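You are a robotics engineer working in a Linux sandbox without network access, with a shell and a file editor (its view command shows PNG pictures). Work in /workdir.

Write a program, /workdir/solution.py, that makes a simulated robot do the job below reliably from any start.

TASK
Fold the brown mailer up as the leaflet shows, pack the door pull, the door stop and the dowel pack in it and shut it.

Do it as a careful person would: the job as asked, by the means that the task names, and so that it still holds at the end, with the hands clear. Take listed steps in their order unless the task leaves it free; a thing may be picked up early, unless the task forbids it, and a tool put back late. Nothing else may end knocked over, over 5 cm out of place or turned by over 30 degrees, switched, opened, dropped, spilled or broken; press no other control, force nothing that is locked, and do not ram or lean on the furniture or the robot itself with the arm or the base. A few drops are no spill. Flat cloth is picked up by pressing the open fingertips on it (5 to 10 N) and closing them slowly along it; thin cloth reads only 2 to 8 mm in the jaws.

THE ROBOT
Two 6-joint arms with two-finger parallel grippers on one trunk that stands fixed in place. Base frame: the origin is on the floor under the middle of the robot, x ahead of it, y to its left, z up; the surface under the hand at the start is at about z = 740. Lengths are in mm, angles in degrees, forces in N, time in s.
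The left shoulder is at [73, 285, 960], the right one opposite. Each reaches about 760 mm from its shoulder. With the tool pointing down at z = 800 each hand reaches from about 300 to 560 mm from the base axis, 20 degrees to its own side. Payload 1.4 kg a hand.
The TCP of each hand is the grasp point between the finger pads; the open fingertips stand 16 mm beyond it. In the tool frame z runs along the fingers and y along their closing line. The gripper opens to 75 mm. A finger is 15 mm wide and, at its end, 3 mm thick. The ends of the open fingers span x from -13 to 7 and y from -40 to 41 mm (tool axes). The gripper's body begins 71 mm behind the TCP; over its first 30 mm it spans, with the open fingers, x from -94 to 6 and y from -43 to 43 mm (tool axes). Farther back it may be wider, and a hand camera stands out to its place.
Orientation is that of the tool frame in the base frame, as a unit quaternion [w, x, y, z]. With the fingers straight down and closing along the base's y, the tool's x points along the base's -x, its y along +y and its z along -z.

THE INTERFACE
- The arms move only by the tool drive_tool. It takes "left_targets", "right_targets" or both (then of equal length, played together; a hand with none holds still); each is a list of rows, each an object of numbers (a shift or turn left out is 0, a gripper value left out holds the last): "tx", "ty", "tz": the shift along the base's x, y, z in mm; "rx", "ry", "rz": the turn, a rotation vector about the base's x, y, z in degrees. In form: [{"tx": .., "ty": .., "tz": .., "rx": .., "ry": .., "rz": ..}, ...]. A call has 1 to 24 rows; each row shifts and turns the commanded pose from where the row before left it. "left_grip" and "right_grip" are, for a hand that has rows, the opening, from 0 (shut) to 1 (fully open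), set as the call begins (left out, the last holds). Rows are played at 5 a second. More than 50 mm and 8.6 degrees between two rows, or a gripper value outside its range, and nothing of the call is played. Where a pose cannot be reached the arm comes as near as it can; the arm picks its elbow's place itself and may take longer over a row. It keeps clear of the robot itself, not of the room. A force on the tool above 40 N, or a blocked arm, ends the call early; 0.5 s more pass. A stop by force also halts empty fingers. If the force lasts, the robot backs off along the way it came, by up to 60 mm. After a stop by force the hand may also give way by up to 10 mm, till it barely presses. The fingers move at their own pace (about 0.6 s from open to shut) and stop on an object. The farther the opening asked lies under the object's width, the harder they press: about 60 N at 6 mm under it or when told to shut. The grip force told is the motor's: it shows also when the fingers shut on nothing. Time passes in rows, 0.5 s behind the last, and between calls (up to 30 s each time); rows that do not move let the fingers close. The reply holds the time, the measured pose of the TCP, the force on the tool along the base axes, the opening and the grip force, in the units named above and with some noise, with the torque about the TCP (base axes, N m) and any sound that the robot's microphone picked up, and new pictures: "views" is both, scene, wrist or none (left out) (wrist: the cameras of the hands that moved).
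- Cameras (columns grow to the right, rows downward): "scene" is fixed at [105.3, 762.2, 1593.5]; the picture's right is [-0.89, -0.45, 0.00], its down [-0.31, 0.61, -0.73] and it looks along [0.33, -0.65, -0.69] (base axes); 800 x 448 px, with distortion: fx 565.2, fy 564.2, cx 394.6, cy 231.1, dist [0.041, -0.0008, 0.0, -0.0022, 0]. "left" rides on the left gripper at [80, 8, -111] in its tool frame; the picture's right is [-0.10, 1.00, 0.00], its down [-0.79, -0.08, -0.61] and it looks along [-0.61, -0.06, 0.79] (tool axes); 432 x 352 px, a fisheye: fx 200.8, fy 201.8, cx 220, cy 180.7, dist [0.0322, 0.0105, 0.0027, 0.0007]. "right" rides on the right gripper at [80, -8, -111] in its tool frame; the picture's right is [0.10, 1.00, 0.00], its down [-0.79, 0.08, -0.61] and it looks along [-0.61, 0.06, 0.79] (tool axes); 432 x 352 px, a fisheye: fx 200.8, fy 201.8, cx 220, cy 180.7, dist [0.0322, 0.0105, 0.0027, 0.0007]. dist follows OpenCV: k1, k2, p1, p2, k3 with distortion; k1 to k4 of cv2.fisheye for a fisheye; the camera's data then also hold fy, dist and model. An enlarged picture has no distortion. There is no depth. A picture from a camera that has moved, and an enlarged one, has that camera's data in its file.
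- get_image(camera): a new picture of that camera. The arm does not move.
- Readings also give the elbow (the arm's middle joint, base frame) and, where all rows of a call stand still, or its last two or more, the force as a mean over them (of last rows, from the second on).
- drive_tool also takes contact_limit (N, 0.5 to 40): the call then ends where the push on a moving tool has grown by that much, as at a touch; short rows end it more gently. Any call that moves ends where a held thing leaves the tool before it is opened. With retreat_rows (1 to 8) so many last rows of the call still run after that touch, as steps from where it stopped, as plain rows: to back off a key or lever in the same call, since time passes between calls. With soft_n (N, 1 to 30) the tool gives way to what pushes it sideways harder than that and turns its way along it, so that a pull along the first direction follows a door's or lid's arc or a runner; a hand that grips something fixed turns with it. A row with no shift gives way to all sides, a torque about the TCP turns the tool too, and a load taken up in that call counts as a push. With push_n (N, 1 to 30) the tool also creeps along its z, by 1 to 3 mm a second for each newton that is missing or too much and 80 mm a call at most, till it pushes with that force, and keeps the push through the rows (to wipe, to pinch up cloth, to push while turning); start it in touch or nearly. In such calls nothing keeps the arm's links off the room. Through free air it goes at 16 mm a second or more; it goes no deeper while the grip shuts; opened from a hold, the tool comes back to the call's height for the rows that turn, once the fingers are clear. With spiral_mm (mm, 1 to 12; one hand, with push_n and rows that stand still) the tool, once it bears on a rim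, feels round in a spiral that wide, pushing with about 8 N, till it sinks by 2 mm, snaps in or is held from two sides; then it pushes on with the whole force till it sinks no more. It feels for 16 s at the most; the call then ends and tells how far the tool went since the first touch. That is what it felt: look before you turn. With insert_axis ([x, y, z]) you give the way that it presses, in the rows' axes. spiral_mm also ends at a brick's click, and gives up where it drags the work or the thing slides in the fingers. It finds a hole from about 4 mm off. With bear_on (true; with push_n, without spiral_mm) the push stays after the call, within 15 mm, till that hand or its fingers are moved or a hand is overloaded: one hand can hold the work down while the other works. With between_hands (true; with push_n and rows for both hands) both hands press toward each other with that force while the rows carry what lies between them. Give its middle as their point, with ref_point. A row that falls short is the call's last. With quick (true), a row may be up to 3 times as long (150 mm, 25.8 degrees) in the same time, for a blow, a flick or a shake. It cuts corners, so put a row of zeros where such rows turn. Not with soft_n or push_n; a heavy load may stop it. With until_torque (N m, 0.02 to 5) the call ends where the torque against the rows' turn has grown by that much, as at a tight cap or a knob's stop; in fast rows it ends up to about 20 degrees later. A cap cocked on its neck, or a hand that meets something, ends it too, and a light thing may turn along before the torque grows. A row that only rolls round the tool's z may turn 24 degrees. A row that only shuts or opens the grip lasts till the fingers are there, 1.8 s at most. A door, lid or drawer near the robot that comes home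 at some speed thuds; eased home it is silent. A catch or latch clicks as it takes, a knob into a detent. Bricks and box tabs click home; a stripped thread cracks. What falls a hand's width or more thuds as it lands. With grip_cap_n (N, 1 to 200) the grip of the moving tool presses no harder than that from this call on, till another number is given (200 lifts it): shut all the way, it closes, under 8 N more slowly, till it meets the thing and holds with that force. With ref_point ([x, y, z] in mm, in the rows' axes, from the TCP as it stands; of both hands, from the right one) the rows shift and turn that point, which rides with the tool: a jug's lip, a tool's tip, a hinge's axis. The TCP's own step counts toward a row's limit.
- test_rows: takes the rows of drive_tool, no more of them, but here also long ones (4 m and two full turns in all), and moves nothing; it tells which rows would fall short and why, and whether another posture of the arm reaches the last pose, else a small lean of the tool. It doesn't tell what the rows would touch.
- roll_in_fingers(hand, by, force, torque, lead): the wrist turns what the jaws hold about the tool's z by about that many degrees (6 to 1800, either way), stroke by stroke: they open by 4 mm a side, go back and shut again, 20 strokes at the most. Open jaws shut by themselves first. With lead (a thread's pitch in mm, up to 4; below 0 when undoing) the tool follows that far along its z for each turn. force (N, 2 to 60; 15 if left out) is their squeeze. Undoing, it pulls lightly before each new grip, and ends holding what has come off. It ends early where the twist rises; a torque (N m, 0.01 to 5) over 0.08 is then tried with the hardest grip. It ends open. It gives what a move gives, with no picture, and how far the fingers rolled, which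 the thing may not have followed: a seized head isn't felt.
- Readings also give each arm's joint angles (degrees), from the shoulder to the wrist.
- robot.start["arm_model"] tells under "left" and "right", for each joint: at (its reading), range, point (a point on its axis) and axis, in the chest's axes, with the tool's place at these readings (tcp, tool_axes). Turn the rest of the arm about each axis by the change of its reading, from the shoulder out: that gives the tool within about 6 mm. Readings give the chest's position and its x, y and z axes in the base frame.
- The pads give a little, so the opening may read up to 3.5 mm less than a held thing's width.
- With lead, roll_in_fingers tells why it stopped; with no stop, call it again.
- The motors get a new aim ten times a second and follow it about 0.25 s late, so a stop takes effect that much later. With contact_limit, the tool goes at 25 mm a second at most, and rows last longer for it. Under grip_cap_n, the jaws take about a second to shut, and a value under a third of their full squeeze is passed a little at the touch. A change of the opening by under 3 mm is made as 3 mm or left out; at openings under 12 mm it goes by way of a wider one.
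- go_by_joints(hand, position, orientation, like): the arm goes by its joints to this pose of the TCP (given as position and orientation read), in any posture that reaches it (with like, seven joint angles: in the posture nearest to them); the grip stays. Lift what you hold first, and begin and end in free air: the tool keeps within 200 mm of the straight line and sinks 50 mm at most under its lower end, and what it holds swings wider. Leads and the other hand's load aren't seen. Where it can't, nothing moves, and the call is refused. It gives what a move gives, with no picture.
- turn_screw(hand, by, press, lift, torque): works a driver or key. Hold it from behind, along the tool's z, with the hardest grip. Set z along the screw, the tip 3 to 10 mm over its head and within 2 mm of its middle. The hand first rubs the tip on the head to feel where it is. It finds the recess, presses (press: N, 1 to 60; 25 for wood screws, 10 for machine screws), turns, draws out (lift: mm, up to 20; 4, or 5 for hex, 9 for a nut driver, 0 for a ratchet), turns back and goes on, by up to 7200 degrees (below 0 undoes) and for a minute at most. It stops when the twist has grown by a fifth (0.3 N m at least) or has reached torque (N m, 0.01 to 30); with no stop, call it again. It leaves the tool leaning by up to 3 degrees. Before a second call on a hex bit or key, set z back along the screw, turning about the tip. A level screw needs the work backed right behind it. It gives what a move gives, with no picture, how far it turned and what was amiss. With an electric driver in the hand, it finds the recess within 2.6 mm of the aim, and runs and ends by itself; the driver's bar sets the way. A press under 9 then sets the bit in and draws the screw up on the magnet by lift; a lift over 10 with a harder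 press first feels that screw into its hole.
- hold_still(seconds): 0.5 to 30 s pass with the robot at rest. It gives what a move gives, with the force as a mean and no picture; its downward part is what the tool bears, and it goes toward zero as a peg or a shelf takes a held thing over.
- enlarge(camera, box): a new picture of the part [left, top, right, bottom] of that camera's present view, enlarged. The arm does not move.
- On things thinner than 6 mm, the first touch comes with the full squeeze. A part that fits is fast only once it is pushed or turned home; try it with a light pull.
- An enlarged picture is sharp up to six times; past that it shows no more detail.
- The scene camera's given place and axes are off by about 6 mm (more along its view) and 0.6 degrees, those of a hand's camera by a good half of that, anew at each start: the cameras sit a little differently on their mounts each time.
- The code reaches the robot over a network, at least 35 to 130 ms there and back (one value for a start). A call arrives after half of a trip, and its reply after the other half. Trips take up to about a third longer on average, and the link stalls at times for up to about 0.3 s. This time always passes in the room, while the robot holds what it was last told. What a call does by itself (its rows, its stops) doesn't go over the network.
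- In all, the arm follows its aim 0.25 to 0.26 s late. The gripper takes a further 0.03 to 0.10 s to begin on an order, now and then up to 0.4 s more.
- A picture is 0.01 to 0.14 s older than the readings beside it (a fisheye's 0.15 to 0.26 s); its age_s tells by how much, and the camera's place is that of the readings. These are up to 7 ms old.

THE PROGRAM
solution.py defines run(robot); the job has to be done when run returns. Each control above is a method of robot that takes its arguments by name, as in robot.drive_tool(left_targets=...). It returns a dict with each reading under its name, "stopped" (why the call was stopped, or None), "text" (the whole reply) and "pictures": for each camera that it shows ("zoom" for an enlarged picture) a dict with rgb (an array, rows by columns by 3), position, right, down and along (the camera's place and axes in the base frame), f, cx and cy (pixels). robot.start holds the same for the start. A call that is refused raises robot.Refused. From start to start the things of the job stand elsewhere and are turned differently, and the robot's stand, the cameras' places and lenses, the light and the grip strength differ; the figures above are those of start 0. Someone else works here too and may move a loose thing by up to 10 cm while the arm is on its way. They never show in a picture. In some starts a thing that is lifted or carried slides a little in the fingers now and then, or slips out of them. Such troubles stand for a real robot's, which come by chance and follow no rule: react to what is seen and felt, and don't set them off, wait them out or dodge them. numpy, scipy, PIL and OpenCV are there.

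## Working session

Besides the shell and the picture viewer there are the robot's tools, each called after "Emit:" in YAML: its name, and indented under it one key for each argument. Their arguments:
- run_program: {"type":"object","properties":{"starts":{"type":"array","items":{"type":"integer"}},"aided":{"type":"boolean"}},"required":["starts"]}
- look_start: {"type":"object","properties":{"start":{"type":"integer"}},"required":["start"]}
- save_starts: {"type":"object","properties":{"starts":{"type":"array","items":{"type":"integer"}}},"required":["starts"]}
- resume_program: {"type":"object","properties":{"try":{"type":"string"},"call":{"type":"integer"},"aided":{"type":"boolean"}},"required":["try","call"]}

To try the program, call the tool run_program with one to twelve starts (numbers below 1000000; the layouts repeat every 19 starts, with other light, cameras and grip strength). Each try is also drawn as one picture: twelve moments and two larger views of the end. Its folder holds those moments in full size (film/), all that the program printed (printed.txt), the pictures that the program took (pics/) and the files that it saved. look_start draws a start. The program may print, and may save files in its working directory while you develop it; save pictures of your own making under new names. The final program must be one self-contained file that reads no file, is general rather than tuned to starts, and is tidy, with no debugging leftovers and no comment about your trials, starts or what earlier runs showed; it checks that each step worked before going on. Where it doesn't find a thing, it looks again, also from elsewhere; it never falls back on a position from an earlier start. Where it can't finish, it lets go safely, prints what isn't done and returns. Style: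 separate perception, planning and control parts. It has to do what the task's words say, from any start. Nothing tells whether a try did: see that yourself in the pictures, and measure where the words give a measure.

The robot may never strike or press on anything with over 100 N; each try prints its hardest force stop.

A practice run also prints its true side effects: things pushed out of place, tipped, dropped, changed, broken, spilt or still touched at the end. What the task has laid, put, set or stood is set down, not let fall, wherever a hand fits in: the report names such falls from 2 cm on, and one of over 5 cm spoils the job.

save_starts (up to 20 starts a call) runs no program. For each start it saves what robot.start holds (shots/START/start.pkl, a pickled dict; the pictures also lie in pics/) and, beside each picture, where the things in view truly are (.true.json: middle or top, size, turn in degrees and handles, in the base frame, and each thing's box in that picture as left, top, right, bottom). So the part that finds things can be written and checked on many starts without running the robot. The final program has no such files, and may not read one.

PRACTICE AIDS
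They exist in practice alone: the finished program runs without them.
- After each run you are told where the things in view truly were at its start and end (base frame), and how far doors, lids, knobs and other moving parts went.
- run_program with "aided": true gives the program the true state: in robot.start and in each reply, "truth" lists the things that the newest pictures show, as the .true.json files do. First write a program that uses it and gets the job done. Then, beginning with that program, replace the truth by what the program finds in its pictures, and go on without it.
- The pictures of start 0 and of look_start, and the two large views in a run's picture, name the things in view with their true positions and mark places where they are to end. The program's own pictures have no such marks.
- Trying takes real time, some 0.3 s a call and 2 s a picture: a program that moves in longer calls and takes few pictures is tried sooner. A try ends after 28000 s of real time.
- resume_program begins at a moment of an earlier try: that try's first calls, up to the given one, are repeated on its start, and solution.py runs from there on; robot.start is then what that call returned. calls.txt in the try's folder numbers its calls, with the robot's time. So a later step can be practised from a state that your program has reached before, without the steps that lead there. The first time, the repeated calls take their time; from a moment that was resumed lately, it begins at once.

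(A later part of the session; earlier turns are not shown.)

Emit:
run_program:
  starts: [97,98,99,100,101,102,103,104,105,106,107,108]
  aided: false

```text
start 97: the program ran to its end; ended at 1735 s after 732 calls; force stops 0; side effects: none; picture: runs/113_start97/film.png
truly, at the start (base frame, mm): brown mailer middle [381.0, -34.0, 741.0], turned 21.0 degrees; door pull middle [468.0, 334.0, 748.0], turned 106.0 degrees; brown mailer inside top [380.0, -30.0, 743.0], turned 21.0 degrees; door stop middle [218.0, -373.0, 748.0], turned -53.0 degrees; dowel pack middle [570.0, -373.0, 748.0], turned -101.0 degrees; brown mailer left front ear middle [293.0, -175.0, 741.0], turned to -0.0 degrees (shut 90.0, open 0.0); brown mailer front wall middle [418.0, -128.0, 741.0], turned to 0.0 degrees (shut 90.0, open 0.0); brown mailer left outer wall middle [246.0, -87.0, 741.0], turned to 0.0 degrees (shut 90.0, open 0.0); brown mailer left back ear middle [220.0, 9.0, 741.0], turned to 0.0 degrees (shut 90.0, open 0.0); brown mailer back wall middle [344.0, 60.0, 741.0], turned to -0.0 degrees (shut 90.0, open 0.0); brown mailer left wall top middle [209.0, -102.0, 741.0], turned to 0.0 degrees (shut 90.0, open 0.0); brown mailer left lid wing middle [192.0, 107.0, 741.0], turned to 0.0 degrees (shut 90.0, open 0.0); brown mailer lid middle [308.0, 152.0, 741.0], turned to -0.0 degrees (shut 90.0, open 0.0); brown mailer left inner wall middle [172.0, -116.0, 741.0], turned to 0.0 degrees (shut 90.0, open 0.0); brown mailer tuck flap middle [274.0, 240.0, 741.0], turned to -0.0 degrees (shut 90.0, open 0.0); brown mailer right front ear middle [542.0, -78.0, 741.0], turned to -0.0 degrees (shut 90.0, open 0.0)
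truly, at the end (base frame, mm): brown mailer middle [570.0, -201.0, 741.0], turned -62.0 degrees; door stop middle [589.0, -234.0, 751.0], turned 150.0 degrees; dowel pack middle [578.0, -153.0, 751.0], turned -61.0 degrees; brown mailer tuck flap middle [514.0, -231.0, 861.0], turned to 79.2 degrees (shut 90.0, open 0.0); brown mailer front wall middle [514.0, -232.0, 778.0], turned to 90.2 degrees (shut 90.0, open 0.0); leaflet middle [642.0, 435.0, 873.0], turned -103.0 degrees; brown mailer right lid wing middle [612.0, -289.0, 827.0], turned to 88.5 degrees (shut 90.0, open 0.0); brown mailer right wall top middle [620.0, -294.0, 814.0], turned to 90.7 degrees (shut 90.0, open 0.0); brown mailer lid middle [580.0, -196.0, 850.0], turned to 54.9 degrees (shut 90.0, open 0.0); brown mailer right inner wall middle [618.0, -290.0, 778.0], turned to 88.7 degrees (shut 90.0, open 0.0); brown mailer right outer wall middle [622.0, -297.0, 778.0], turned to 89.6 degrees (shut 90.0, open 0.0)
truly, parts that move: brown mailer left front ear turns from 90 (shut) to 0 (open) degrees: -0 at the start, -10.3 to 149.4 on the way, 89.6 at the end; brown mailer front wall turns from 90 (shut) to 0 (open) degrees: 0 at the start, 0 to 140.1 on the way, 90.2 at the end; brown mailer left outer wall turns from 90 (shut) to 0 (open) degrees: 0 at the start, 0 to 90.3 on the way, 89.6 at the end; brown mailer left back ear turns from 90 (shut) to 0 (open) degrees: 0 at the start, -31 to 143.5 on the way, 89.6 at the end; brown mailer back wall turns from 90 (shut) to 0 (open) degrees: -0 at the start, -0.1 to 147.9 on the way, 90.9 at the end; brown mailer left wall top turns from 90 (shut) to 0 (open) degrees: 0 at the start, -0.1 to 92.9 on the way, 88.6 at the end; brown mailer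 left lid wing turns from 90 (shut) to 0 (open) degrees: 0 at the start, -8.9 to 96.4 on the way, 88.5 at the end; brown mailer lid turns from 90 (shut) to 0 (open) degrees: -0 at the start, -8.9 to 74.4 on the way, 54.9 at the end
Stopped, because the tuck did not go in. Not done: shut the lid.

start 98: the program ran to its end; ended at 1333 s after 536 calls; force stops 0; side effects: none; picture: runs/113_start98/film.png
truly, at the start (base frame, mm): brown mailer middle [302.0, -102.0, 741.0], turned -114.0 degrees; door pull middle [272.0, 197.0, 748.0], turned -156.0 degrees; brown mailer inside top [305.0, -104.0, 743.0], turned -114.0 degrees; door stop middle [296.0, -415.0, 748.0], turned 79.0 degrees; dowel pack middle [515.0, -435.0, 748.0], turned -150.0 degrees; brown mailer front wall middle [210.0, -61.0, 741.0], turned to 0.0 degrees (shut 90.0, open 0.0); brown mailer left front ear middle [266.0, 61.0, 741.0], turned to -0.0 degrees (shut 90.0, open 0.0); brown mailer right wall top middle [225.0, -270.0, 741.0], turned to 0.0 degrees (shut 90.0, open 0.0); brown mailer right back ear middle [337.0, -265.0, 741.0], turned to 0.0 degrees (shut 90.0, open 0.0); brown mailer right outer wall middle [242.0, -234.0, 741.0], turned to 0.0 degrees (shut 90.0, open 0.0); brown mailer left outer wall middle [361.0, 30.0, 741.0], turned to 0.0 degrees (shut 90.0, open 0.0); brown mailer right inner wall middle [209.0, -306.0, 741.0], turned to 0.0 degrees (shut 90.0, open 0.0); brown mailer left wall top middle [378.0, 67.0, 741.0], turned to 0.0 degrees (shut 90.0, open 0.0); brown mailer back wall middle [393.0, -143.0, 741.0], turned to -0.0 degrees (shut 90.0, open 0.0); brown mailer right front ear middle [156.0, -183.0, 741.0], turned to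 -0.0 degrees (shut 90.0, open 0.0); brown mailer left back ear middle [447.0, -21.0, 741.0], turned to 0.0 degrees (shut 90.0, open 0.0)
truly, at the end (base frame, mm): brown mailer front wall middle [521.0, -216.0, 778.0], turned to 89.3 degrees (shut 90.0, open 0.0); brown mailer tuck flap middle [524.0, -214.0, 777.0], turned to 88.6 degrees (shut 90.0, open 0.0)
truly, parts that move: brown mailer front wall turns from 90 (shut) to 0 (open) degrees: 0 at the start, 0 to 140.9 on the way, 89.3 at the end; brown mailer left front ear turns from 90 (shut) to 0 (open) degrees: -0 at the start, -12.1 to 152.1 on the way, 89.6 at the end; brown mailer right wall top turns from 90 (shut) to 0 (open) degrees: 0 at the start, 0 to 99.1 on the way, 89.6 at the end; brown mailer right back ear turns from 90 (shut) to 0 (open) degrees: 0 at the start, -40.3 to 154.6 on the way, 89.6 at the end; brown mailer right outer wall turns from 90 (shut) to 0 (open) degrees: 0 at the start, 0 to 90.3 on the way, 89.6 at the end; brown mailer left outer wall turns from 90 (shut) to 0 (open) degrees: 0 at the start, 0 to 90.3 on the way, 89.6 at the end; brown mailer right inner wall turns from 90 (shut) to 0 (open) degrees: 0 at the start, 0 to 110.5 on the way, 89.9 at the end; brown mailer left wall top turns from 90 (shut) to 0 (open) degrees: 0 at the start, 0 to 99.3 on the way, 90.2 at the end
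The mailer is folded, packed and shut.

start 99: the program ran to its end; ended at 1209 s after 502 calls; force stops 0; side effects: none; picture: runs/113_start99/film.png
truly, at the start (base frame, mm): brown mailer middle [429.0, -159.0, 741.0], turned -87.0 degrees; door pull middle [433.0, 339.0, 748.0], turned 47.0 degrees; door stop middle [463.0, -489.0, 748.0], turned 169.0 degrees; dowel pack middle [607.0, -395.0, 748.0], turned 123.0 degrees; brown mailer left front ear middle [323.0, -31.0, 741.0], turned to -0.0 degrees (shut 90.0, open 0.0); brown mailer left wall top middle [419.0, 25.0, 741.0], turned to 0.0 degrees (shut 90.0, open 0.0); brown mailer left outer wall middle [421.0, -14.0, 741.0], turned to 0.0 degrees (shut 90.0, open 0.0); brown mailer left inner wall middle [417.0, 65.0, 741.0], turned to 0.0 degrees (shut 90.0, open 0.0); brown mailer right front ear middle [338.0, -298.0, 741.0], turned to -0.0 degrees (shut 90.0, open 0.0); brown mailer front wall middle [329.0, -165.0, 741.0], turned to 0.0 degrees (shut 90.0, open 0.0); brown mailer right outer wall middle [437.0, -304.0, 741.0], turned to -0.0 degrees (shut 90.0, open 0.0); brown mailer right wall top middle [439.0, -344.0, 741.0], turned to 0.0 degrees (shut 90.0, open 0.0); brown mailer left back ear middle [521.0, -20.0, 741.0], turned to 0.0 degrees (shut 90.0, open 0.0); brown mailer right inner wall middle [441.0, -383.0, 741.0], turned to 0.0 degrees (shut 90.0, open 0.0); brown mailer back wall middle [530.0, -154.0, 741.0], turned to -0.0 degrees (shut 90.0, open 0.0); brown mailer right back ear middle [536.0, -287.0, 741.0], turned to 0.0 degrees (shut 90.0, open 0.0)
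truly, at the end (base frame, mm): brown mailer front wall middle [528.0, -209.0, 778.0], turned to 89.3 degrees (shut 90.0, open 0.0)
truly, parts that move: brown mailer left front ear turns from 90 (shut) to 0 (open) degrees: -0 at the start, -12.4 to 145.9 on the way, 89.6 at the end; brown mailer left wall top turns from 90 (shut) to 0 (open) degrees: 0 at the start, 0 to 98.5 on the way, 89.7 at the end; brown mailer left outer wall turns from 90 (shut) to 0 (open) degrees: 0 at the start, 0 to 90.3 on the way, 89.6 at the end; brown mailer left inner wall turns from 90 (shut) to 0 (open) degrees: 0 at the start, 0 to 107.6 on the way, 89.7 at the end; brown mailer right front ear turns from 90 (shut) to 0 (open) degrees: -0 at the start, -12.4 to 151.8 on the way, 89.6 at the end; brown mailer front wall turns from 90 (shut) to 0 (open) degrees: 0 at the start, 0 to 141.1 on the way, 89.3 at the end; brown mailer right outer wall turns from 90 (shut) to 0 (open) degrees: -0 at the start, -0.1 to 90.3 on the way, 89.6 at the end; brown mailer right wall top turns from 90 (shut) to 0 (open) degrees: 0 at the start, 0 to 98.8 on the way, 89.4 at the end
The mailer is folded, packed and shut.

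start 100: the program ran to its end; ended at 1232 s after 502 calls; force stops 0; side effects: none; picture: runs/113_start100/film.png
truly, at the start (base frame, mm): brown mailer middle [363.0, -146.0, 741.0], turned -98.0 degrees; door pull middle [560.0, 146.0, 748.0], turned 98.0 degrees; brown mailer inside top [367.0, -146.0, 743.0], turned -98.0 degrees; door stop middle [473.0, -375.0, 748.0], turned 4.0 degrees; dowel pack middle [421.0, -574.0, 748.0], turned -48.0 degrees; brown mailer left front ear middle [283.0, 0.0, 741.0], turned to -0.0 degrees (shut 90.0, open 0.0); brown mailer left outer wall middle [383.0, -2.0, 741.0], turned to 0.0 degrees (shut 90.0, open 0.0); brown mailer front wall middle [264.0, -132.0, 741.0], turned to 0.0 degrees (shut 90.0, open 0.0); brown mailer left wall top middle [388.0, 38.0, 741.0], turned to 0.0 degrees (shut 90.0, open 0.0); brown mailer left inner wall middle [393.0, 77.0, 741.0], turned to 0.0 degrees (shut 90.0, open 0.0); brown mailer left back ear middle [479.0, -26.0, 741.0], turned to 0.0 degrees (shut 90.0, open 0.0); brown mailer back wall middle [463.0, -159.0, 741.0], turned to -0.0 degrees (shut 90.0, open 0.0); brown mailer right front ear middle [248.0, -265.0, 741.0], turned to -0.0 degrees (shut 90.0, open 0.0); brown mailer right outer wall middle [344.0, -289.0, 741.0], turned to -0.0 degrees (shut 90.0, open 0.0); brown mailer right inner wall middle [334.0, -368.0, 741.0], turned to 0.0 degrees (shut 90.0, open 0.0); brown mailer left lid wing middle [578.0, -48.0, 741.0], turned to 0.0 degrees (shut 90.0, open 0.0)
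truly, at the end (base frame, mm): brown mailer front wall middle [479.0, -215.0, 778.0], turned to 89.3 degrees (shut 90.0, open 0.0); brown mailer tuck flap middle [482.0, -213.0, 777.0], turned to 88.6 degrees (shut 90.0, open 0.0); brown mailer right wall top middle [595.0, -258.0, 815.0], turned to 89.6 degrees (shut 90.0, open 0.0); brown mailer lid middle [530.0, -175.0, 812.0], turned to 91.1 degrees (shut 90.0, open 0.0); brown mailer right inner wall middle [592.0, -255.0, 779.0], turned to 89.8 degrees (shut 90.0, open 0.0); brown mailer right outer wall middle [597.0, -261.0, 778.0], turned to 89.6 degrees (shut 90.0, open 0.0)
truly, parts that move: brown mailer left front ear turns from 90 (shut) to 0 (open) degrees: -0 at the start, -14.1 to 152 on the way, 89.6 at the end; brown mailer left outer wall turns from 90 (shut) to 0 (open) degrees: 0 at the start, 0 to 90.4 on the way, 89.6 at the end; brown mailer front wall turns from 90 (shut) to 0 (open) degrees: 0 at the start, 0 to 141.9 on the way, 89.3 at the end; brown mailer left wall top turns from 90 (shut) to 0 (open) degrees: 0 at the start, 0 to 98.3 on the way, 89.1 at the end; brown mailer left inner wall turns from 90 (shut) to 0 (open) degrees: 0 at the start, 0 to 110.6 on the way, 90.3 at the end; brown mailer left back ear turns from 90 (shut) to 0 (open) degrees: 0 at the start, -30.6 to 146.3 on the way, 89.6 at the end; brown mailer back wall turns from 90 (shut) to 0 (open) degrees: -0 at the start, -0.1 to 147.8 on the way, 91 at the end; brown mailer right front ear turns from 90 (shut) to 0 (open) degrees: -0 at the start, -14.1 to 153.4 on the way, 89.6 at the end
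The mailer is folded, packed and shut.

start 101: the program ran to its end; ended at 1453 s after 614 calls; force stops 0; side effects: none; picture: runs/113_start101/film.png
truly, at the start (base frame, mm): brown mailer middle [382.0, -18.0, 741.0], turned -46.0 degrees; door pull middle [469.0, 416.0, 748.0], turned -95.0 degrees; brown mailer inside top [385.0, -15.0, 743.0], turned -46.0 degrees; door stop middle [324.0, -284.0, 748.0], turned -139.0 degrees; dowel pack middle [658.0, -227.0, 748.0], turned 120.0 degrees; brown mailer front wall middle [310.0, -88.0, 741.0], turned to 0.0 degrees (shut 90.0, open 0.0); brown mailer right front ear middle [405.0, -183.0, 741.0], turned to -0.0 degrees (shut 90.0, open 0.0); brown mailer left front ear middle [218.0, 9.0, 741.0], turned to -0.0 degrees (shut 90.0, open 0.0); brown mailer right outer wall middle [483.0, -121.0, 741.0], turned to 0.0 degrees (shut 90.0, open 0.0); brown mailer left outer wall middle [281.0, 86.0, 741.0], turned to 0.0 degrees (shut 90.0, open 0.0); brown mailer left wall top middle [253.0, 115.0, 741.0], turned to 0.0 degrees (shut 90.0, open 0.0); brown mailer left inner wall middle [225.0, 143.0, 741.0], turned to 0.0 degrees (shut 90.0, open 0.0); brown mailer right wall top middle [511.0, -150.0, 741.0], turned to 0.0 degrees (shut 90.0, open 0.0); brown mailer left back ear middle [359.0, 147.0, 741.0], turned to 0.0 degrees (shut 90.0, open 0.0); brown mailer back wall middle [454.0, 53.0, 741.0], turned to -0.0 degrees (shut 90.0, open 0.0); brown mailer right inner wall middle [539.0, -178.0, 741.0], turned to 0.0 degrees (shut 90.0, open 0.0)
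truly, at the end (base frame, mm): brown mailer front wall middle [514.0, -202.0, 778.0], turned to 89.3 degrees (shut 90.0, open 0.0); brown mailer tuck flap middle [517.0, -200.0, 777.0], turned to 88.6 degrees (shut 90.0, open 0.0)
truly, parts that move: brown mailer front wall turns from 90 (shut) to 0 (open) degrees: 0 at the start, 0 to 141.5 on the way, 89.3 at the end; brown mailer right front ear turns from 90 (shut) to 0 (open) degrees: -0 at the start, -13.5 to 153 on the way, 89.6 at the end; brown mailer left front ear turns from 90 (shut) to 0 (open) degrees: -0 at the start, -13.5 to 154.5 on the way, 89.6 at the end; brown mailer right outer wall turns from 90 (shut) to 0 (open) degrees: 0 at the start, 0 to 90.3 on the way, 89.6 at the end; brown mailer left outer wall turns from 90 (shut) to 0 (open) degrees: 0 at the start, 0 to 90.3 on the way, 89.6 at the end; brown mailer left wall top turns from 90 (shut) to 0 (open) degrees: 0 at the start, -0.1 to 99.1 on the way, 91 at the end; brown mailer left inner wall turns from 90 (shut) to 0 (open) degrees: 0 at the start, -0.1 to 110.4 on the way, 88.4 at the end; brown mailer right wall top turns from 90 (shut) to 0 (open) degrees: 0 at the start, 0 to 98.9 on the way, 90.5 at the end
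The mailer is folded, packed and shut.

start 102: the program ran to its end; ended at 1217 s after 487 calls; force stops 0; side effects: none; picture: runs/113_start102/film.png
truly, at the start (base frame, mm): brown mailer middle [377.0, 8.0, 741.0], turned -99.0 degrees; door pull middle [326.0, 421.0, 748.0], turned 169.0 degrees; brown mailer inside top [381.0, 7.0, 743.0], turned -99.0 degrees; door stop middle [426.0, -435.0, 748.0], turned 173.0 degrees; dowel pack middle [592.0, -265.0, 748.0], turned -109.0 degrees; brown mailer right wall top middle [346.0, -174.0, 741.0], turned to 0.0 degrees (shut 90.0, open 0.0); brown mailer right inner wall middle [340.0, -213.0, 741.0], turned to 0.0 degrees (shut 90.0, open 0.0); brown mailer right outer wall middle [353.0, -135.0, 741.0], turned to 0.0 degrees (shut 90.0, open 0.0); brown mailer left front ear middle [301.0, 156.0, 741.0], turned to -0.0 degrees (shut 90.0, open 0.0); brown mailer front wall middle [278.0, 25.0, 741.0], turned to 0.0 degrees (shut 90.0, open 0.0); brown mailer left outer wall middle [401.0, 151.0, 741.0], turned to 0.0 degrees (shut 90.0, open 0.0); brown mailer right back ear middle [453.0, -140.0, 741.0], turned to 0.0 degrees (shut 90.0, open 0.0); brown mailer right front ear middle [257.0, -108.0, 741.0], turned to -0.0 degrees (shut 90.0, open 0.0); brown mailer left wall top middle [407.0, 190.0, 741.0], turned to 0.0 degrees (shut 90.0, open 0.0); brown mailer left inner wall middle [414.0, 229.0, 741.0], turned to 0.0 degrees (shut 90.0, open 0.0); brown mailer left back ear middle [497.0, 124.0, 741.0], turned to 0.0 degrees (shut 90.0, open 0.0)
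truly, at the end (base frame, mm): brown mailer front wall middle [501.0, -225.0, 778.0], turned to 89.3 degrees (shut 90.0, open 0.0); brown mailer tuck flap middle [504.0, -223.0, 777.0], turned to 88.6 degrees (shut 90.0, open 0.0)
truly, parts that move: brown mailer right wall top turns from 90 (shut) to 0 (open) degrees: 0 at the start, 0 to 98.8 on the way, 90 at the end; brown mailer right inner wall turns from 90 (shut) to 0 (open) degrees: 0 at the start, 0 to 111 on the way, 89.4 at the end; brown mailer right outer wall turns from 90 (shut) to 0 (open) degrees: 0 at the start, 0 to 90.3 on the way, 89.6 at the end; brown mailer left front ear turns from 90 (shut) to 0 (open) degrees: -0 at the start, -11.2 to 150.8 on the way, 89.6 at the end; brown mailer front wall turns from 90 (shut) to 0 (open) degrees: 0 at the start, 0 to 140.5 on the way, 89.3 at the end; brown mailer left outer wall turns from 90 (shut) to 0 (open) degrees: 0 at the start, -0.1 to 90.3 on the way, 89.6 at the end; brown mailer right back ear turns from 90 (shut) to 0 (open) degrees: 0 at the start, -52 to 147.4 on the way, 89.6 at the end; brown mailer right front ear turns from 90 (shut) to 0 (open) degrees: -0 at the start, -11.2 to 151.4 on the way, 89.6 at the end
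The mailer is folded, packed and shut.

start 103: the program ran to its end; ended at 1319 s after 531 calls; force stops 1, the hardest at 51 N; side effects: none; picture: runs/113_start103/film.png
truly, at the start (base frame, mm): brown mailer middle [431.0, 74.0, 741.0], turned -135.0 degrees; door pull middle [417.0, 365.0, 748.0], turned 145.0 degrees; brown mailer inside top [434.0, 71.0, 743.0], turned -135.0 degrees; door stop middle [280.0, -244.0, 748.0], turned -73.0 degrees; dowel pack middle [407.0, -245.0, 748.0], turned 86.0 degrees; brown mailer right inner wall middle [273.0, -85.0, 741.0], turned to 0.0 degrees (shut 90.0, open 0.0); brown mailer right wall top middle [301.0, -57.0, 741.0], turned to 0.0 degrees (shut 90.0, open 0.0); brown mailer right outer wall middle [329.0, -29.0, 741.0], turned to 0.0 degrees (shut 90.0, open 0.0); brown mailer right back ear middle [407.0, -91.0, 741.0], turned to 0.0 degrees (shut 90.0, open 0.0); brown mailer front wall middle [360.0, 145.0, 741.0], turned to 0.0 degrees (shut 90.0, open 0.0); brown mailer right front ear middle [266.0, 49.0, 741.0], turned to -0.0 degrees (shut 90.0, open 0.0); brown mailer right lid wing middle [485.0, -155.0, 741.0], turned to 0.0 degrees (shut 90.0, open 0.0); brown mailer back wall middle [502.0, 3.0, 741.0], turned to -0.0 degrees (shut 90.0, open 0.0); brown mailer left front ear middle [455.0, 239.0, 741.0], turned to -0.0 degrees (shut 90.0, open 0.0); brown mailer lid middle [573.0, -66.0, 741.0], turned to -0.0 degrees (shut 90.0, open 0.0); brown mailer left outer wall middle [533.0, 177.0, 741.0], turned to 0.0 degrees (shut 90.0, open 0.0)
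truly, at the end (base frame, mm): brown mailer front wall middle [533.0, -206.0, 778.0], turned to 89.3 degrees (shut 90.0, open 0.0); brown mailer tuck flap middle [536.0, -204.0, 777.0], turned to 88.6 degrees (shut 90.0, open 0.0)
truly, parts that move: brown mailer right inner wall turns from 90 (shut) to 0 (open) degrees: 0 at the start, 0 to 107.4 on the way, 89.5 at the end; brown mailer right wall top turns from 90 (shut) to 0 (open) degrees: 0 at the start, 0 to 98.9 on the way, 89.9 at the end; brown mailer right outer wall turns from 90 (shut) to 0 (open) degrees: 0 at the start, 0 to 90.3 on the way, 89.6 at the end; brown mailer right back ear turns from 90 (shut) to 0 (open) degrees: 0 at the start, -28.2 to 155.7 on the way, 89.6 at the end; brown mailer front wall turns from 90 (shut) to 0 (open) degrees: 0 at the start, 0 to 128.2 on the way, 89.3 at the end; brown mailer right front ear turns from 90 (shut) to 0 (open) degrees: -0 at the start, -0 to 150.5 on the way, 89.6 at the end; brown mailer right lid wing turns from 90 (shut) to 0 (open) degrees: 0 at the start, -0.9 to 93.5 on the way, 89.2 at the end; brown mailer back wall turns from 90 (shut) to 0 (open) degrees: -0 at the start, -0.1 to 147.3 on the way, 91 at the end
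The mailer is folded, packed and shut.

start 104: the program ran to its end; ended at 1320 s after 561 calls; force stops 0; side effects: none; picture: runs/113_start104/film.png
truly, at the start (base frame, mm): brown mailer middle [402.0, 36.0, 741.0], turned 24.0 degrees; door pull middle [512.0, 413.0, 748.0], turned -178.0 degrees; brown mailer inside top [400.0, 40.0, 743.0], turned 24.0 degrees; door stop middle [385.0, -252.0, 748.0], turned -24.0 degrees; dowel pack middle [632.0, -178.0, 748.0], turned -175.0 degrees; brown mailer left front ear middle [320.0, -109.0, 741.0], turned to -0.0 degrees (shut 90.0, open 0.0); brown mailer lid middle [320.0, 218.0, 741.0], turned to -0.0 degrees (shut 90.0, open 0.0); brown mailer back wall middle [361.0, 128.0, 741.0], turned to -0.0 degrees (shut 90.0, open 0.0); brown mailer left outer wall middle [269.0, -23.0, 741.0], turned to -0.0 degrees (shut 90.0, open 0.0); brown mailer left wall top middle [233.0, -39.0, 741.0], turned to 0.0 degrees (shut 90.0, open 0.0); brown mailer right lid wing middle [434.0, 269.0, 741.0], turned to 0.0 degrees (shut 90.0, open 0.0); brown mailer left inner wall middle [197.0, -55.0, 741.0], turned to 0.0 degrees (shut 90.0, open 0.0); brown mailer right back ear middle [484.0, 181.0, 741.0], turned to 0.0 degrees (shut 90.0, open 0.0); brown mailer front wall middle [443.0, -55.0, 741.0], turned to 0.0 degrees (shut 90.0, open 0.0); brown mailer tuck flap middle [282.0, 305.0, 741.0], turned to -0.0 degrees (shut 90.0, open 0.0); brown mailer left lid wing middle [207.0, 168.0, 741.0], turned to 0.0 degrees (shut 90.0, open 0.0)
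truly, at the end (base frame, mm): brown mailer front wall middle [507.0, -227.0, 778.0], turned to 89.3 degrees (shut 90.0, open 0.0); brown mailer tuck flap middle [510.0, -226.0, 777.0], turned to 88.6 degrees (shut 90.0, open 0.0)
truly, parts that move: brown mailer left front ear turns from 90 (shut) to 0 (open) degrees: -0 at the start, -15.1 to 151.2 on the way, 89.6 at the end; brown mailer lid turns from 90 (shut) to 0 (open) degrees: -0 at the start, -12.9 to 91.1 on the way, 91.1 at the end; brown mailer back wall turns from 90 (shut) to 0 (open) degrees: -0 at the start, -0.1 to 152 on the way, 91 at the end; brown mailer left outer wall turns from 90 (shut) to 0 (open) degrees: -0 at the start, -0 to 90.3 on the way, 89.6 at the end; brown mailer left wall top turns from 90 (shut) to 0 (open) degrees: 0 at the start, 0 to 99.3 on the way, 89.7 at the end; brown mailer right lid wing turns from 90 (shut) to 0 (open) degrees: 0 at the start, -0.3 to 96.2 on the way, 89.2 at the end; brown mailer left inner wall turns from 90 (shut) to 0 (open) degrees: 0 at the start, 0 to 108.6 on the way, 89.7 at the end; brown mailer right back ear turns from 90 (shut) to 0 (open) degrees: 0 at the start, -47.9 to 145.1 on the way, 89.6 at the end
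The mailer is folded, packed and shut.

start 105: the program ran to its end; ended at 1332 s after 526 calls; force stops 0; side effects: none; picture: runs/113_start105/film.png
truly, at the start (base frame, mm): brown mailer middle [464.0, 186.0, 741.0], turned 154.0 degrees; door pull middle [502.0, 425.0, 748.0], turned -131.0 degrees; brown mailer inside top [462.0, 182.0, 743.0], turned 154.0 degrees; door stop middle [545.0, -324.0, 748.0], turned -153.0 degrees; dowel pack middle [394.0, -235.0, 748.0], turned 30.0 degrees; brown mailer right back ear middle [300.0, 156.0, 741.0], turned to 0.0 degrees (shut 90.0, open 0.0); brown mailer right outer wall middle [334.0, 250.0, 741.0], turned to -0.0 degrees (shut 90.0, open 0.0); brown mailer right wall top middle [298.0, 268.0, 741.0], turned to 0.0 degrees (shut 90.0, open 0.0); brown mailer back wall middle [419.0, 96.0, 741.0], turned to -0.0 degrees (shut 90.0, open 0.0); brown mailer right inner wall middle [263.0, 285.0, 741.0], turned to 0.0 degrees (shut 90.0, open 0.0); brown mailer right lid wing middle [264.0, 62.0, 741.0], turned to 0.0 degrees (shut 90.0, open 0.0); brown mailer right front ear middle [388.0, 334.0, 741.0], turned to -0.0 degrees (shut 90.0, open 0.0); brown mailer tuck flap middle [333.0, -78.0, 741.0], turned to -0.0 degrees (shut 90.0, open 0.0); brown mailer lid middle [375.0, 7.0, 741.0], turned to -0.0 degrees (shut 90.0, open 0.0); brown mailer front wall middle [508.0, 276.0, 741.0], turned to 0.0 degrees (shut 90.0, open 0.0); brown mailer left back ear middle [540.0, 38.0, 741.0], turned to 0.0 degrees (shut 90.0, open 0.0)
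truly, at the end (base frame, mm): brown mailer front wall middle [520.0, -214.0, 778.0], turned to 89.5 degrees (shut 90.0, open 0.0); brown mailer tuck flap middle [523.0, -212.0, 777.0], turned to 88.3 degrees (shut 90.0, open 0.0)
truly, parts that move: brown mailer right back ear turns from 90 (shut) to 0 (open) degrees: 0 at the start, -48.1 to 144.5 on the way, 89.6 at the end; brown mailer right outer wall turns from 90 (shut) to 0 (open) degrees: -0 at the start, -0 to 90.3 on the way, 89.6 at the end; brown mailer right wall top turns from 90 (shut) to 0 (open) degrees: 0 at the start, 0 to 98.9 on the way, 89.9 at the end; brown mailer back wall turns from 90 (shut) to 0 (open) degrees: -0 at the start, -0.1 to 152.2 on the way, 90.8 at the end; brown mailer right inner wall turns from 90 (shut) to 0 (open) degrees: 0 at the start, 0 to 108.5 on the way, 89.5 at the end; brown mailer right lid wing turns from 90 (shut) to 0 (open) degrees: 0 at the start, 0 to 97 on the way, 89.2 at the end; brown mailer right front ear turns from 90 (shut) to 0 (open) degrees: -0 at the start, -3.4 to 150.8 on the way, 89.6 at the end; brown mailer tuck flap turns from 90 (shut) to 0 (open) degrees: -0 at the start, -0.6 to 121.8 on the way, 88.3 at the end
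The mailer is folded, packed and shut.

start 106: the program ran to its end; ended at 1234 s after 519 calls; force stops 0; side effects: none; picture: runs/113_start106/film.png
truly, at the start (base frame, mm): brown mailer middle [489.0, -19.0, 741.0], turned 130.0 degrees; door pull middle [545.0, 238.0, 748.0], turned -53.0 degrees; brown mailer inside top [486.0, -22.0, 743.0], turned 130.0 degrees; door stop middle [419.0, -429.0, 748.0], turned -135.0 degrees; dowel pack middle [718.0, -415.0, 748.0], turned -90.0 degrees; brown mailer tuck flap middle [265.0, -210.0, 741.0], turned to -0.0 degrees (shut 90.0, open 0.0); brown mailer lid middle [338.0, -149.0, 741.0], turned to -0.0 degrees (shut 90.0, open 0.0); brown mailer right lid wing middle [257.0, -54.0, 741.0], turned to 0.0 degrees (shut 90.0, open 0.0); brown mailer left lid wing middle [418.0, -244.0, 741.0], turned to 0.0 degrees (shut 90.0, open 0.0); brown mailer back wall middle [413.0, -85.0, 741.0], turned to -0.0 degrees (shut 90.0, open 0.0); brown mailer right back ear middle [327.0, 18.0, 741.0], turned to 0.0 degrees (shut 90.0, open 0.0); brown mailer left back ear middle [501.0, -186.0, 741.0], turned to 0.0 degrees (shut 90.0, open 0.0); brown mailer right inner wall middle [344.0, 151.0, 741.0], turned to 0.0 degrees (shut 90.0, open 0.0); brown mailer right wall top middle [370.0, 122.0, 741.0], turned to 0.0 degrees (shut 90.0, open 0.0); brown mailer right front ear middle [478.0, 147.0, 741.0], turned to -0.0 degrees (shut 90.0, open 0.0); brown mailer right outer wall middle [396.0, 91.0, 741.0], turned to 0.0 degrees (shut 90.0, open 0.0)
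truly, at the end (base frame, mm): brown mailer front wall middle [523.0, -193.0, 778.0], turned to 89.3 degrees (shut 90.0, open 0.0)
truly, parts that move: brown mailer tuck flap turns from 90 (shut) to 0 (open) degrees: -0 at the start, -0.8 to 126.1 on the way, 88.6 at the end; brown mailer lid turns from 90 (shut) to 0 (open) degrees: -0 at the start, -13.3 to 91.1 on the way, 91.1 at the end; brown mailer right lid wing turns from 90 (shut) to 0 (open) degrees: 0 at the start, -0.5 to 95.4 on the way, 89.2 at the end; brown mailer left lid wing turns from 90 (shut) to 0 (open) degrees: 0 at the start, -9 to 96.6 on the way, 89.2 at the end; brown mailer back wall turns from 90 (shut) to 0 (open) degrees: -0 at the start, -0.1 to 150.9 on the way, 91 at the end; brown mailer right back ear turns from 90 (shut) to 0 (open) degrees: 0 at the start, -43.9 to 145 on the way, 89.6 at the end; brown mailer left back ear turns from 90 (shut) to 0 (open) degrees: 0 at the start, -43.9 to 146.9 on the way, 89.6 at the end; brown mailer right inner wall turns from 90 (shut) to 0 (open) degrees: 0 at the start, 0 to 110.5 on the way, 90 at the end
The mailer is folded, packed and shut.

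start 107: the program ran to its end; ended at 1376 s after 570 calls; force stops 1, the hardest at 51 N; side effects: none; picture: runs/113_start107/film.png
truly, at the start (base frame, mm): brown mailer middle [359.0, -135.0, 741.0], turned -77.0 degrees; door pull middle [564.0, 326.0, 748.0], turned 63.0 degrees; brown mailer inside top [363.0, -134.0, 743.0], turned -77.0 degrees; door stop middle [588.0, -351.0, 748.0], turned 61.0 degrees; dowel pack middle [460.0, -478.0, 748.0], turned 80.0 degrees; brown mailer left front ear middle [232.0, -27.0, 741.0], turned to -0.0 degrees (shut 90.0, open 0.0); brown mailer left outer wall middle [326.0, 7.0, 741.0], turned to 0.0 degrees (shut 90.0, open 0.0); brown mailer left wall top middle [317.0, 46.0, 741.0], turned to 0.0 degrees (shut 90.0, open 0.0); brown mailer left inner wall middle [308.0, 84.0, 741.0], turned to 0.0 degrees (shut 90.0, open 0.0); brown mailer left back ear middle [425.0, 18.0, 741.0], turned to 0.0 degrees (shut 90.0, open 0.0); brown mailer front wall middle [261.0, -157.0, 741.0], turned to 0.0 degrees (shut 90.0, open 0.0); brown mailer right front ear middle [293.0, -287.0, 741.0], turned to -0.0 degrees (shut 90.0, open 0.0); brown mailer right wall top middle [401.0, -315.0, 741.0], turned to 0.0 degrees (shut 90.0, open 0.0); brown mailer right outer wall middle [392.0, -276.0, 741.0], turned to -0.0 degrees (shut 90.0, open 0.0); brown mailer right inner wall middle [410.0, -353.0, 741.0], turned to 0.0 degrees (shut 90.0, open 0.0); brown mailer back wall middle [457.0, -112.0, 741.0], turned to -0.0 degrees (shut 90.0, open 0.0)
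truly, at the end (base frame, mm): brown mailer front wall middle [536.0, -189.0, 778.0], turned to 89.3 degrees (shut 90.0, open 0.0); brown mailer tuck flap middle [538.0, -188.0, 777.0], turned to 88.6 degrees (shut 90.0, open 0.0)
truly, parts that move: brown mailer left front ear turns from 90 (shut) to 0 (open) degrees: -0 at the start, -4.3 to 150.7 on the way, 89.6 at the end; brown mailer left outer wall turns from 90 (shut) to 0 (open) degrees: 0 at the start, 0 to 90.3 on the way, 89.6 at the end; brown mailer left wall top turns from 90 (shut) to 0 (open) degrees: 0 at the start, 0 to 90.2 on the way, 88.2 at the end; brown mailer left inner wall turns from 90 (shut) to 0 (open) degrees: 0 at the start, 0 to 109.9 on the way, 91.3 at the end; brown mailer left back ear turns from 90 (shut) to 0 (open) degrees: 0 at the start, -27.9 to 142.9 on the way, 89.6 at the end; brown mailer front wall turns from 90 (shut) to 0 (open) degrees: 0 at the start, 0 to 136.9 on the way, 89.3 at the end; brown mailer right front ear turns from 90 (shut) to 0 (open) degrees: -0 at the start, -4.3 to 149.8 on the way, 89.6 at the end; brown mailer right wall top turns from 90 (shut) to 0 (open) degrees: 0 at the start, 0 to 98.8 on the way, 88.4 at the end
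The mailer is folded, packed and shut.

start 108: the program ran to its end; ended at 1143 s after 462 calls; force stops 0; side effects: none; picture: runs/113_start108/film.png
truly, at the start (base frame, mm): brown mailer middle [391.0, -43.0, 741.0], turned -131.0 degrees; door pull middle [493.0, 400.0, 748.0], turned -93.0 degrees; brown mailer inside top [394.0, -46.0, 743.0], turned -131.0 degrees; door stop middle [296.0, -409.0, 748.0], turned -58.0 degrees; dowel pack middle [652.0, -384.0, 748.0], turned -60.0 degrees; brown mailer right inner wall middle [242.0, -211.0, 741.0], turned to 0.0 degrees (shut 90.0, open 0.0); brown mailer right wall top middle [268.0, -182.0, 741.0], turned to 0.0 degrees (shut 90.0, open 0.0); brown mailer right back ear middle [377.0, -209.0, 741.0], turned to 0.0 degrees (shut 90.0, open 0.0); brown mailer right outer wall middle [295.0, -152.0, 741.0], turned to 0.0 degrees (shut 90.0, open 0.0); brown mailer front wall middle [315.0, 23.0, 741.0], turned to 0.0 degrees (shut 90.0, open 0.0); brown mailer right lid wing middle [458.0, -268.0, 741.0], turned to 0.0 degrees (shut 90.0, open 0.0); brown mailer right front ear middle [228.0, -78.0, 741.0], turned to -0.0 degrees (shut 90.0, open 0.0); brown mailer left front ear middle [405.0, 123.0, 741.0], turned to -0.0 degrees (shut 90.0, open 0.0); brown mailer back wall middle [466.0, -109.0, 741.0], turned to -0.0 degrees (shut 90.0, open 0.0); brown mailer lid middle [540.0, -175.0, 741.0], turned to -0.0 degrees (shut 90.0, open 0.0); brown mailer left outer wall middle [486.0, 66.0, 741.0], turned to 0.0 degrees (shut 90.0, open 0.0)
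truly, at the end (base frame, mm): brown mailer middle [584.0, -182.0, 741.0], turned -69.0 degrees; door stop middle [592.0, -203.0, 751.0], turned 142.0 degrees; dowel pack middle [592.0, -131.0, 751.0], turned 112.0 degrees; brown mailer tuck flap middle [521.0, -206.0, 904.0], turned to 1.5 degrees (shut 90.0, open 0.0); brown mailer front wall middle [524.0, -205.0, 778.0], turned to 89.5 degrees (shut 90.0, open 0.0); brown mailer right lid wing middle [615.0, -274.0, 828.0], turned to 88.5 degrees (shut 90.0, open 0.0); brown mailer right wall top middle [622.0, -280.0, 815.0], turned to 89.9 degrees (shut 90.0, open 0.0)
truly, parts that move: brown mailer right inner wall turns from 90 (shut) to 0 (open) degrees: 0 at the start, 0 to 110.4 on the way, 89.6 at the end; brown mailer right wall top turns from 90 (shut) to 0 (open) degrees: 0 at the start, 0 to 99.1 on the way, 89.9 at the end; brown mailer right back ear turns from 90 (shut) to 0 (open) degrees: 0 at the start, -37.4 to 152.5 on the way, 89.6 at the end; brown mailer right outer wall turns from 90 (shut) to 0 (open) degrees: 0 at the start, -0.1 to 90.3 on the way, 89.6 at the end; brown mailer front wall turns from 90 (shut) to 0 (open) degrees: 0 at the start, 0 to 141.9 on the way, 89.5 at the end; brown mailer right lid wing turns from 90 (shut) to 0 (open) degrees: 0 at the start, -0.1 to 95.8 on the way, 88.5 at the end; brown mailer right front ear turns from 90 (shut) to 0 (open) degrees: -0 at the start, -14.2 to 153 on the way, 89.6 at the end; brown mailer left front ear turns from 90 (shut) to 0 (open) degrees: -0 at the start, -14.2 to 152.5 on the way, 89.6 at the end
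Stopped, because the left arm cannot reach there. Not done: shut the lid.
```

```bash
cd /workdir; cmp solution.py final_113.py && echo "solution.py unchanged since the run"; ls runs/113_start99 runs/113_start99/film; for s in 97 98 99 100 101 102 103 104 105 106 107 108; do echo "== $s: $(tail -1 runs/113_start$s/printed.txt | cut -c1-120)"; grep -iE "thud|slip|fell|drop|stopp|blocked" runs/113_start$s/calls.txt | cut -c1-160 | head -4; done; head -3 runs/113_start103/calls.txt | cut -c1-200; python3 - <<'EOF'
import cv2,numpy as np
ims=[]
for s in range(97,109):
    im=cv2.imread(f'runs/113_start{s}/film.png');h,w=im.shape[:2]
    if s==97: print(im.shape)
EOF
```

```text
solution.py unchanged since the run
runs/113_start99:
calls.txt
film
film.png
pics
printed.txt
solution.py

runs/113_start99/film:
00_0s.png
01_40s.png
02_75s.png
03_134s.png
04_195s.png
05_276s.png
06_386s.png
07_547s.png
08_721s.png
09_892s.png
10_1053s.png
11_1209s.png
== 97: Stopped, because the tuck did not go in. Not done: shut the lid.
== 98: The mailer is folded, packed and shut.
== 99: The mailer is folded, packed and shut.
== 100: The mailer is folded, packed and shut.
== 101: The mailer is folded, packed and shut.
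== 102: The mailer is folded, packed and shut.
== 103: The mailer is folded, packed and shut.
== 104: The mailer is folded, packed and shut.
== 105: The mailer is folded, packed and shut.
== 106: The mailer is folded, packed and shut.
== 107: The mailer is folded, packed and shut.
== 108: Stopped, because the left arm cannot reach there. Not done: shut the lid.
1 0.1 s get_image
2 0.4 s get_image
3 4.0 s drive_tool
(1000, 1280, 3)
```

View /workdir/runs/113_start99/film.png

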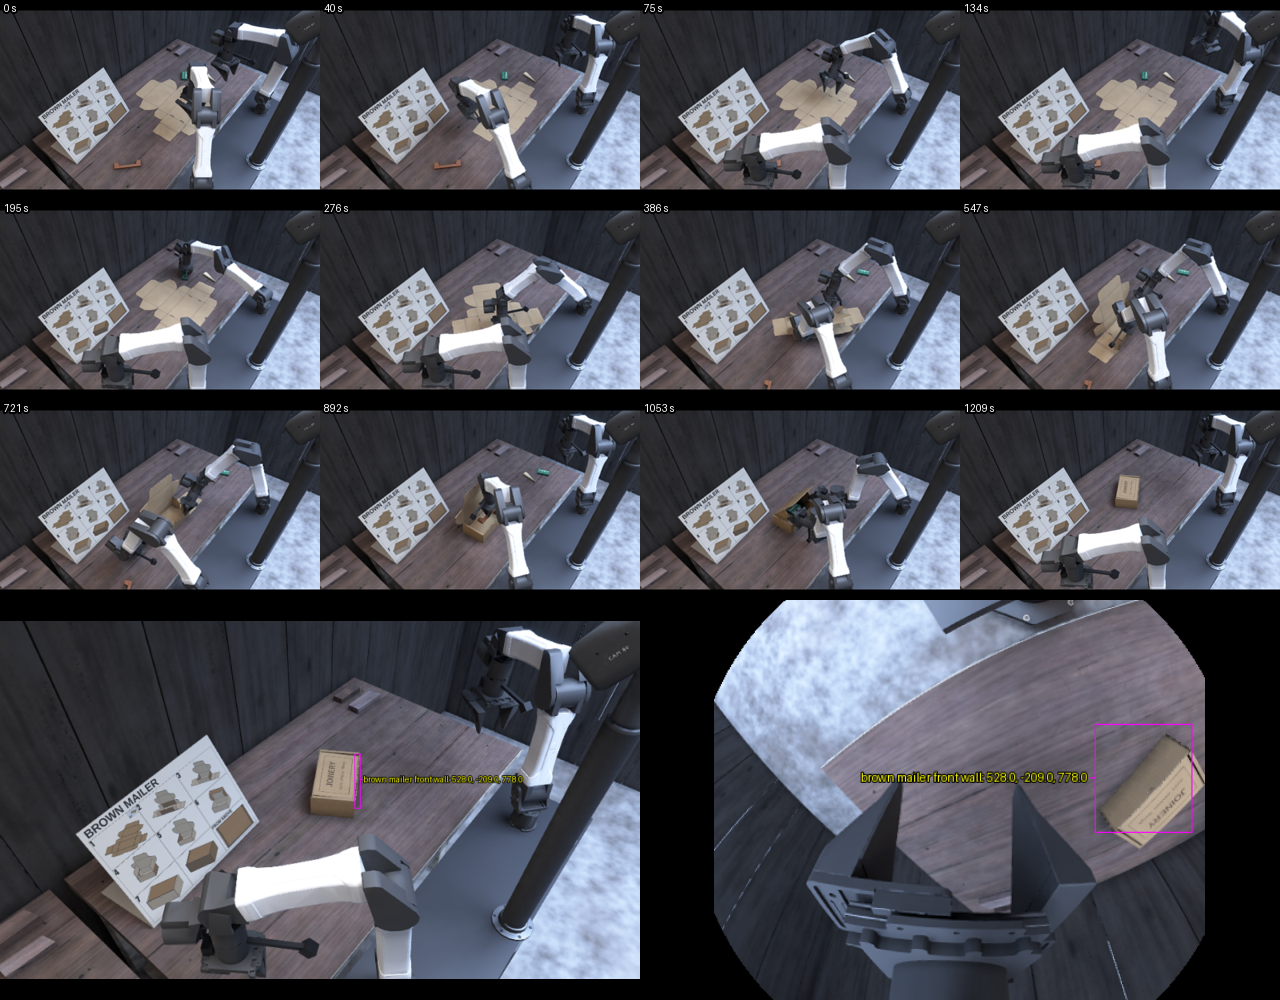

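```bash
cd /workdir; ls runs/113_start99/pics | tail -4; python3 - <<'EOF'
import cv2,numpy as np,glob,json
ends=[];ins=[]
for s in range(97,109):
    im=cv2.imread(sorted(glob.glob(f'runs/113_start{s}/film/*.png'))[-1]);im=cv2.resize(im,(600,336))
    cv2.putText(im,str(s),(8,28),0,1,(0,255,255),2);ends.append(im)
    best=[]
    for f in sorted(glob.glob(f'runs/113_start{s}/pics/*_right.png'))[-14:]:
        p=cv2.imread(f);h=cv2.cvtColor(p,cv2.COLOR_BGR2HSV)
        g=(h[...,0]>65)&(h[...,0]<95)&(h[...,1]>110)&(h[...,2]>50)
        card=((h[...,0]>10)&(h[...,0]<25)&(h[...,1]>70)&(h[...,2]>60)).astype(np.float32)
        near=cv2.blur(card,(71,71))>0.4
        best.append(((g&near).sum(),f))
    f=max(best)[1];p=cv2.imread(f);cv2.putText(p,f'{s} {f.split("/")[-1][:3]}',(8,340),0,0.8,(0,255,255),2);ins.append(p)
cv2.imwrite('tmp/ends113.png',np.vstack([np.hstack(ends[i:i+3]) for i in range(0,12,3)]))
cv2.imwrite('tmp/ins113.png',np.vstack([np.hstack(ins[i:i+4]) for i in range(0,12,4)]))
EOF
```

```text
551_left.json
551_left.png
557_left.json
557_left.png
```

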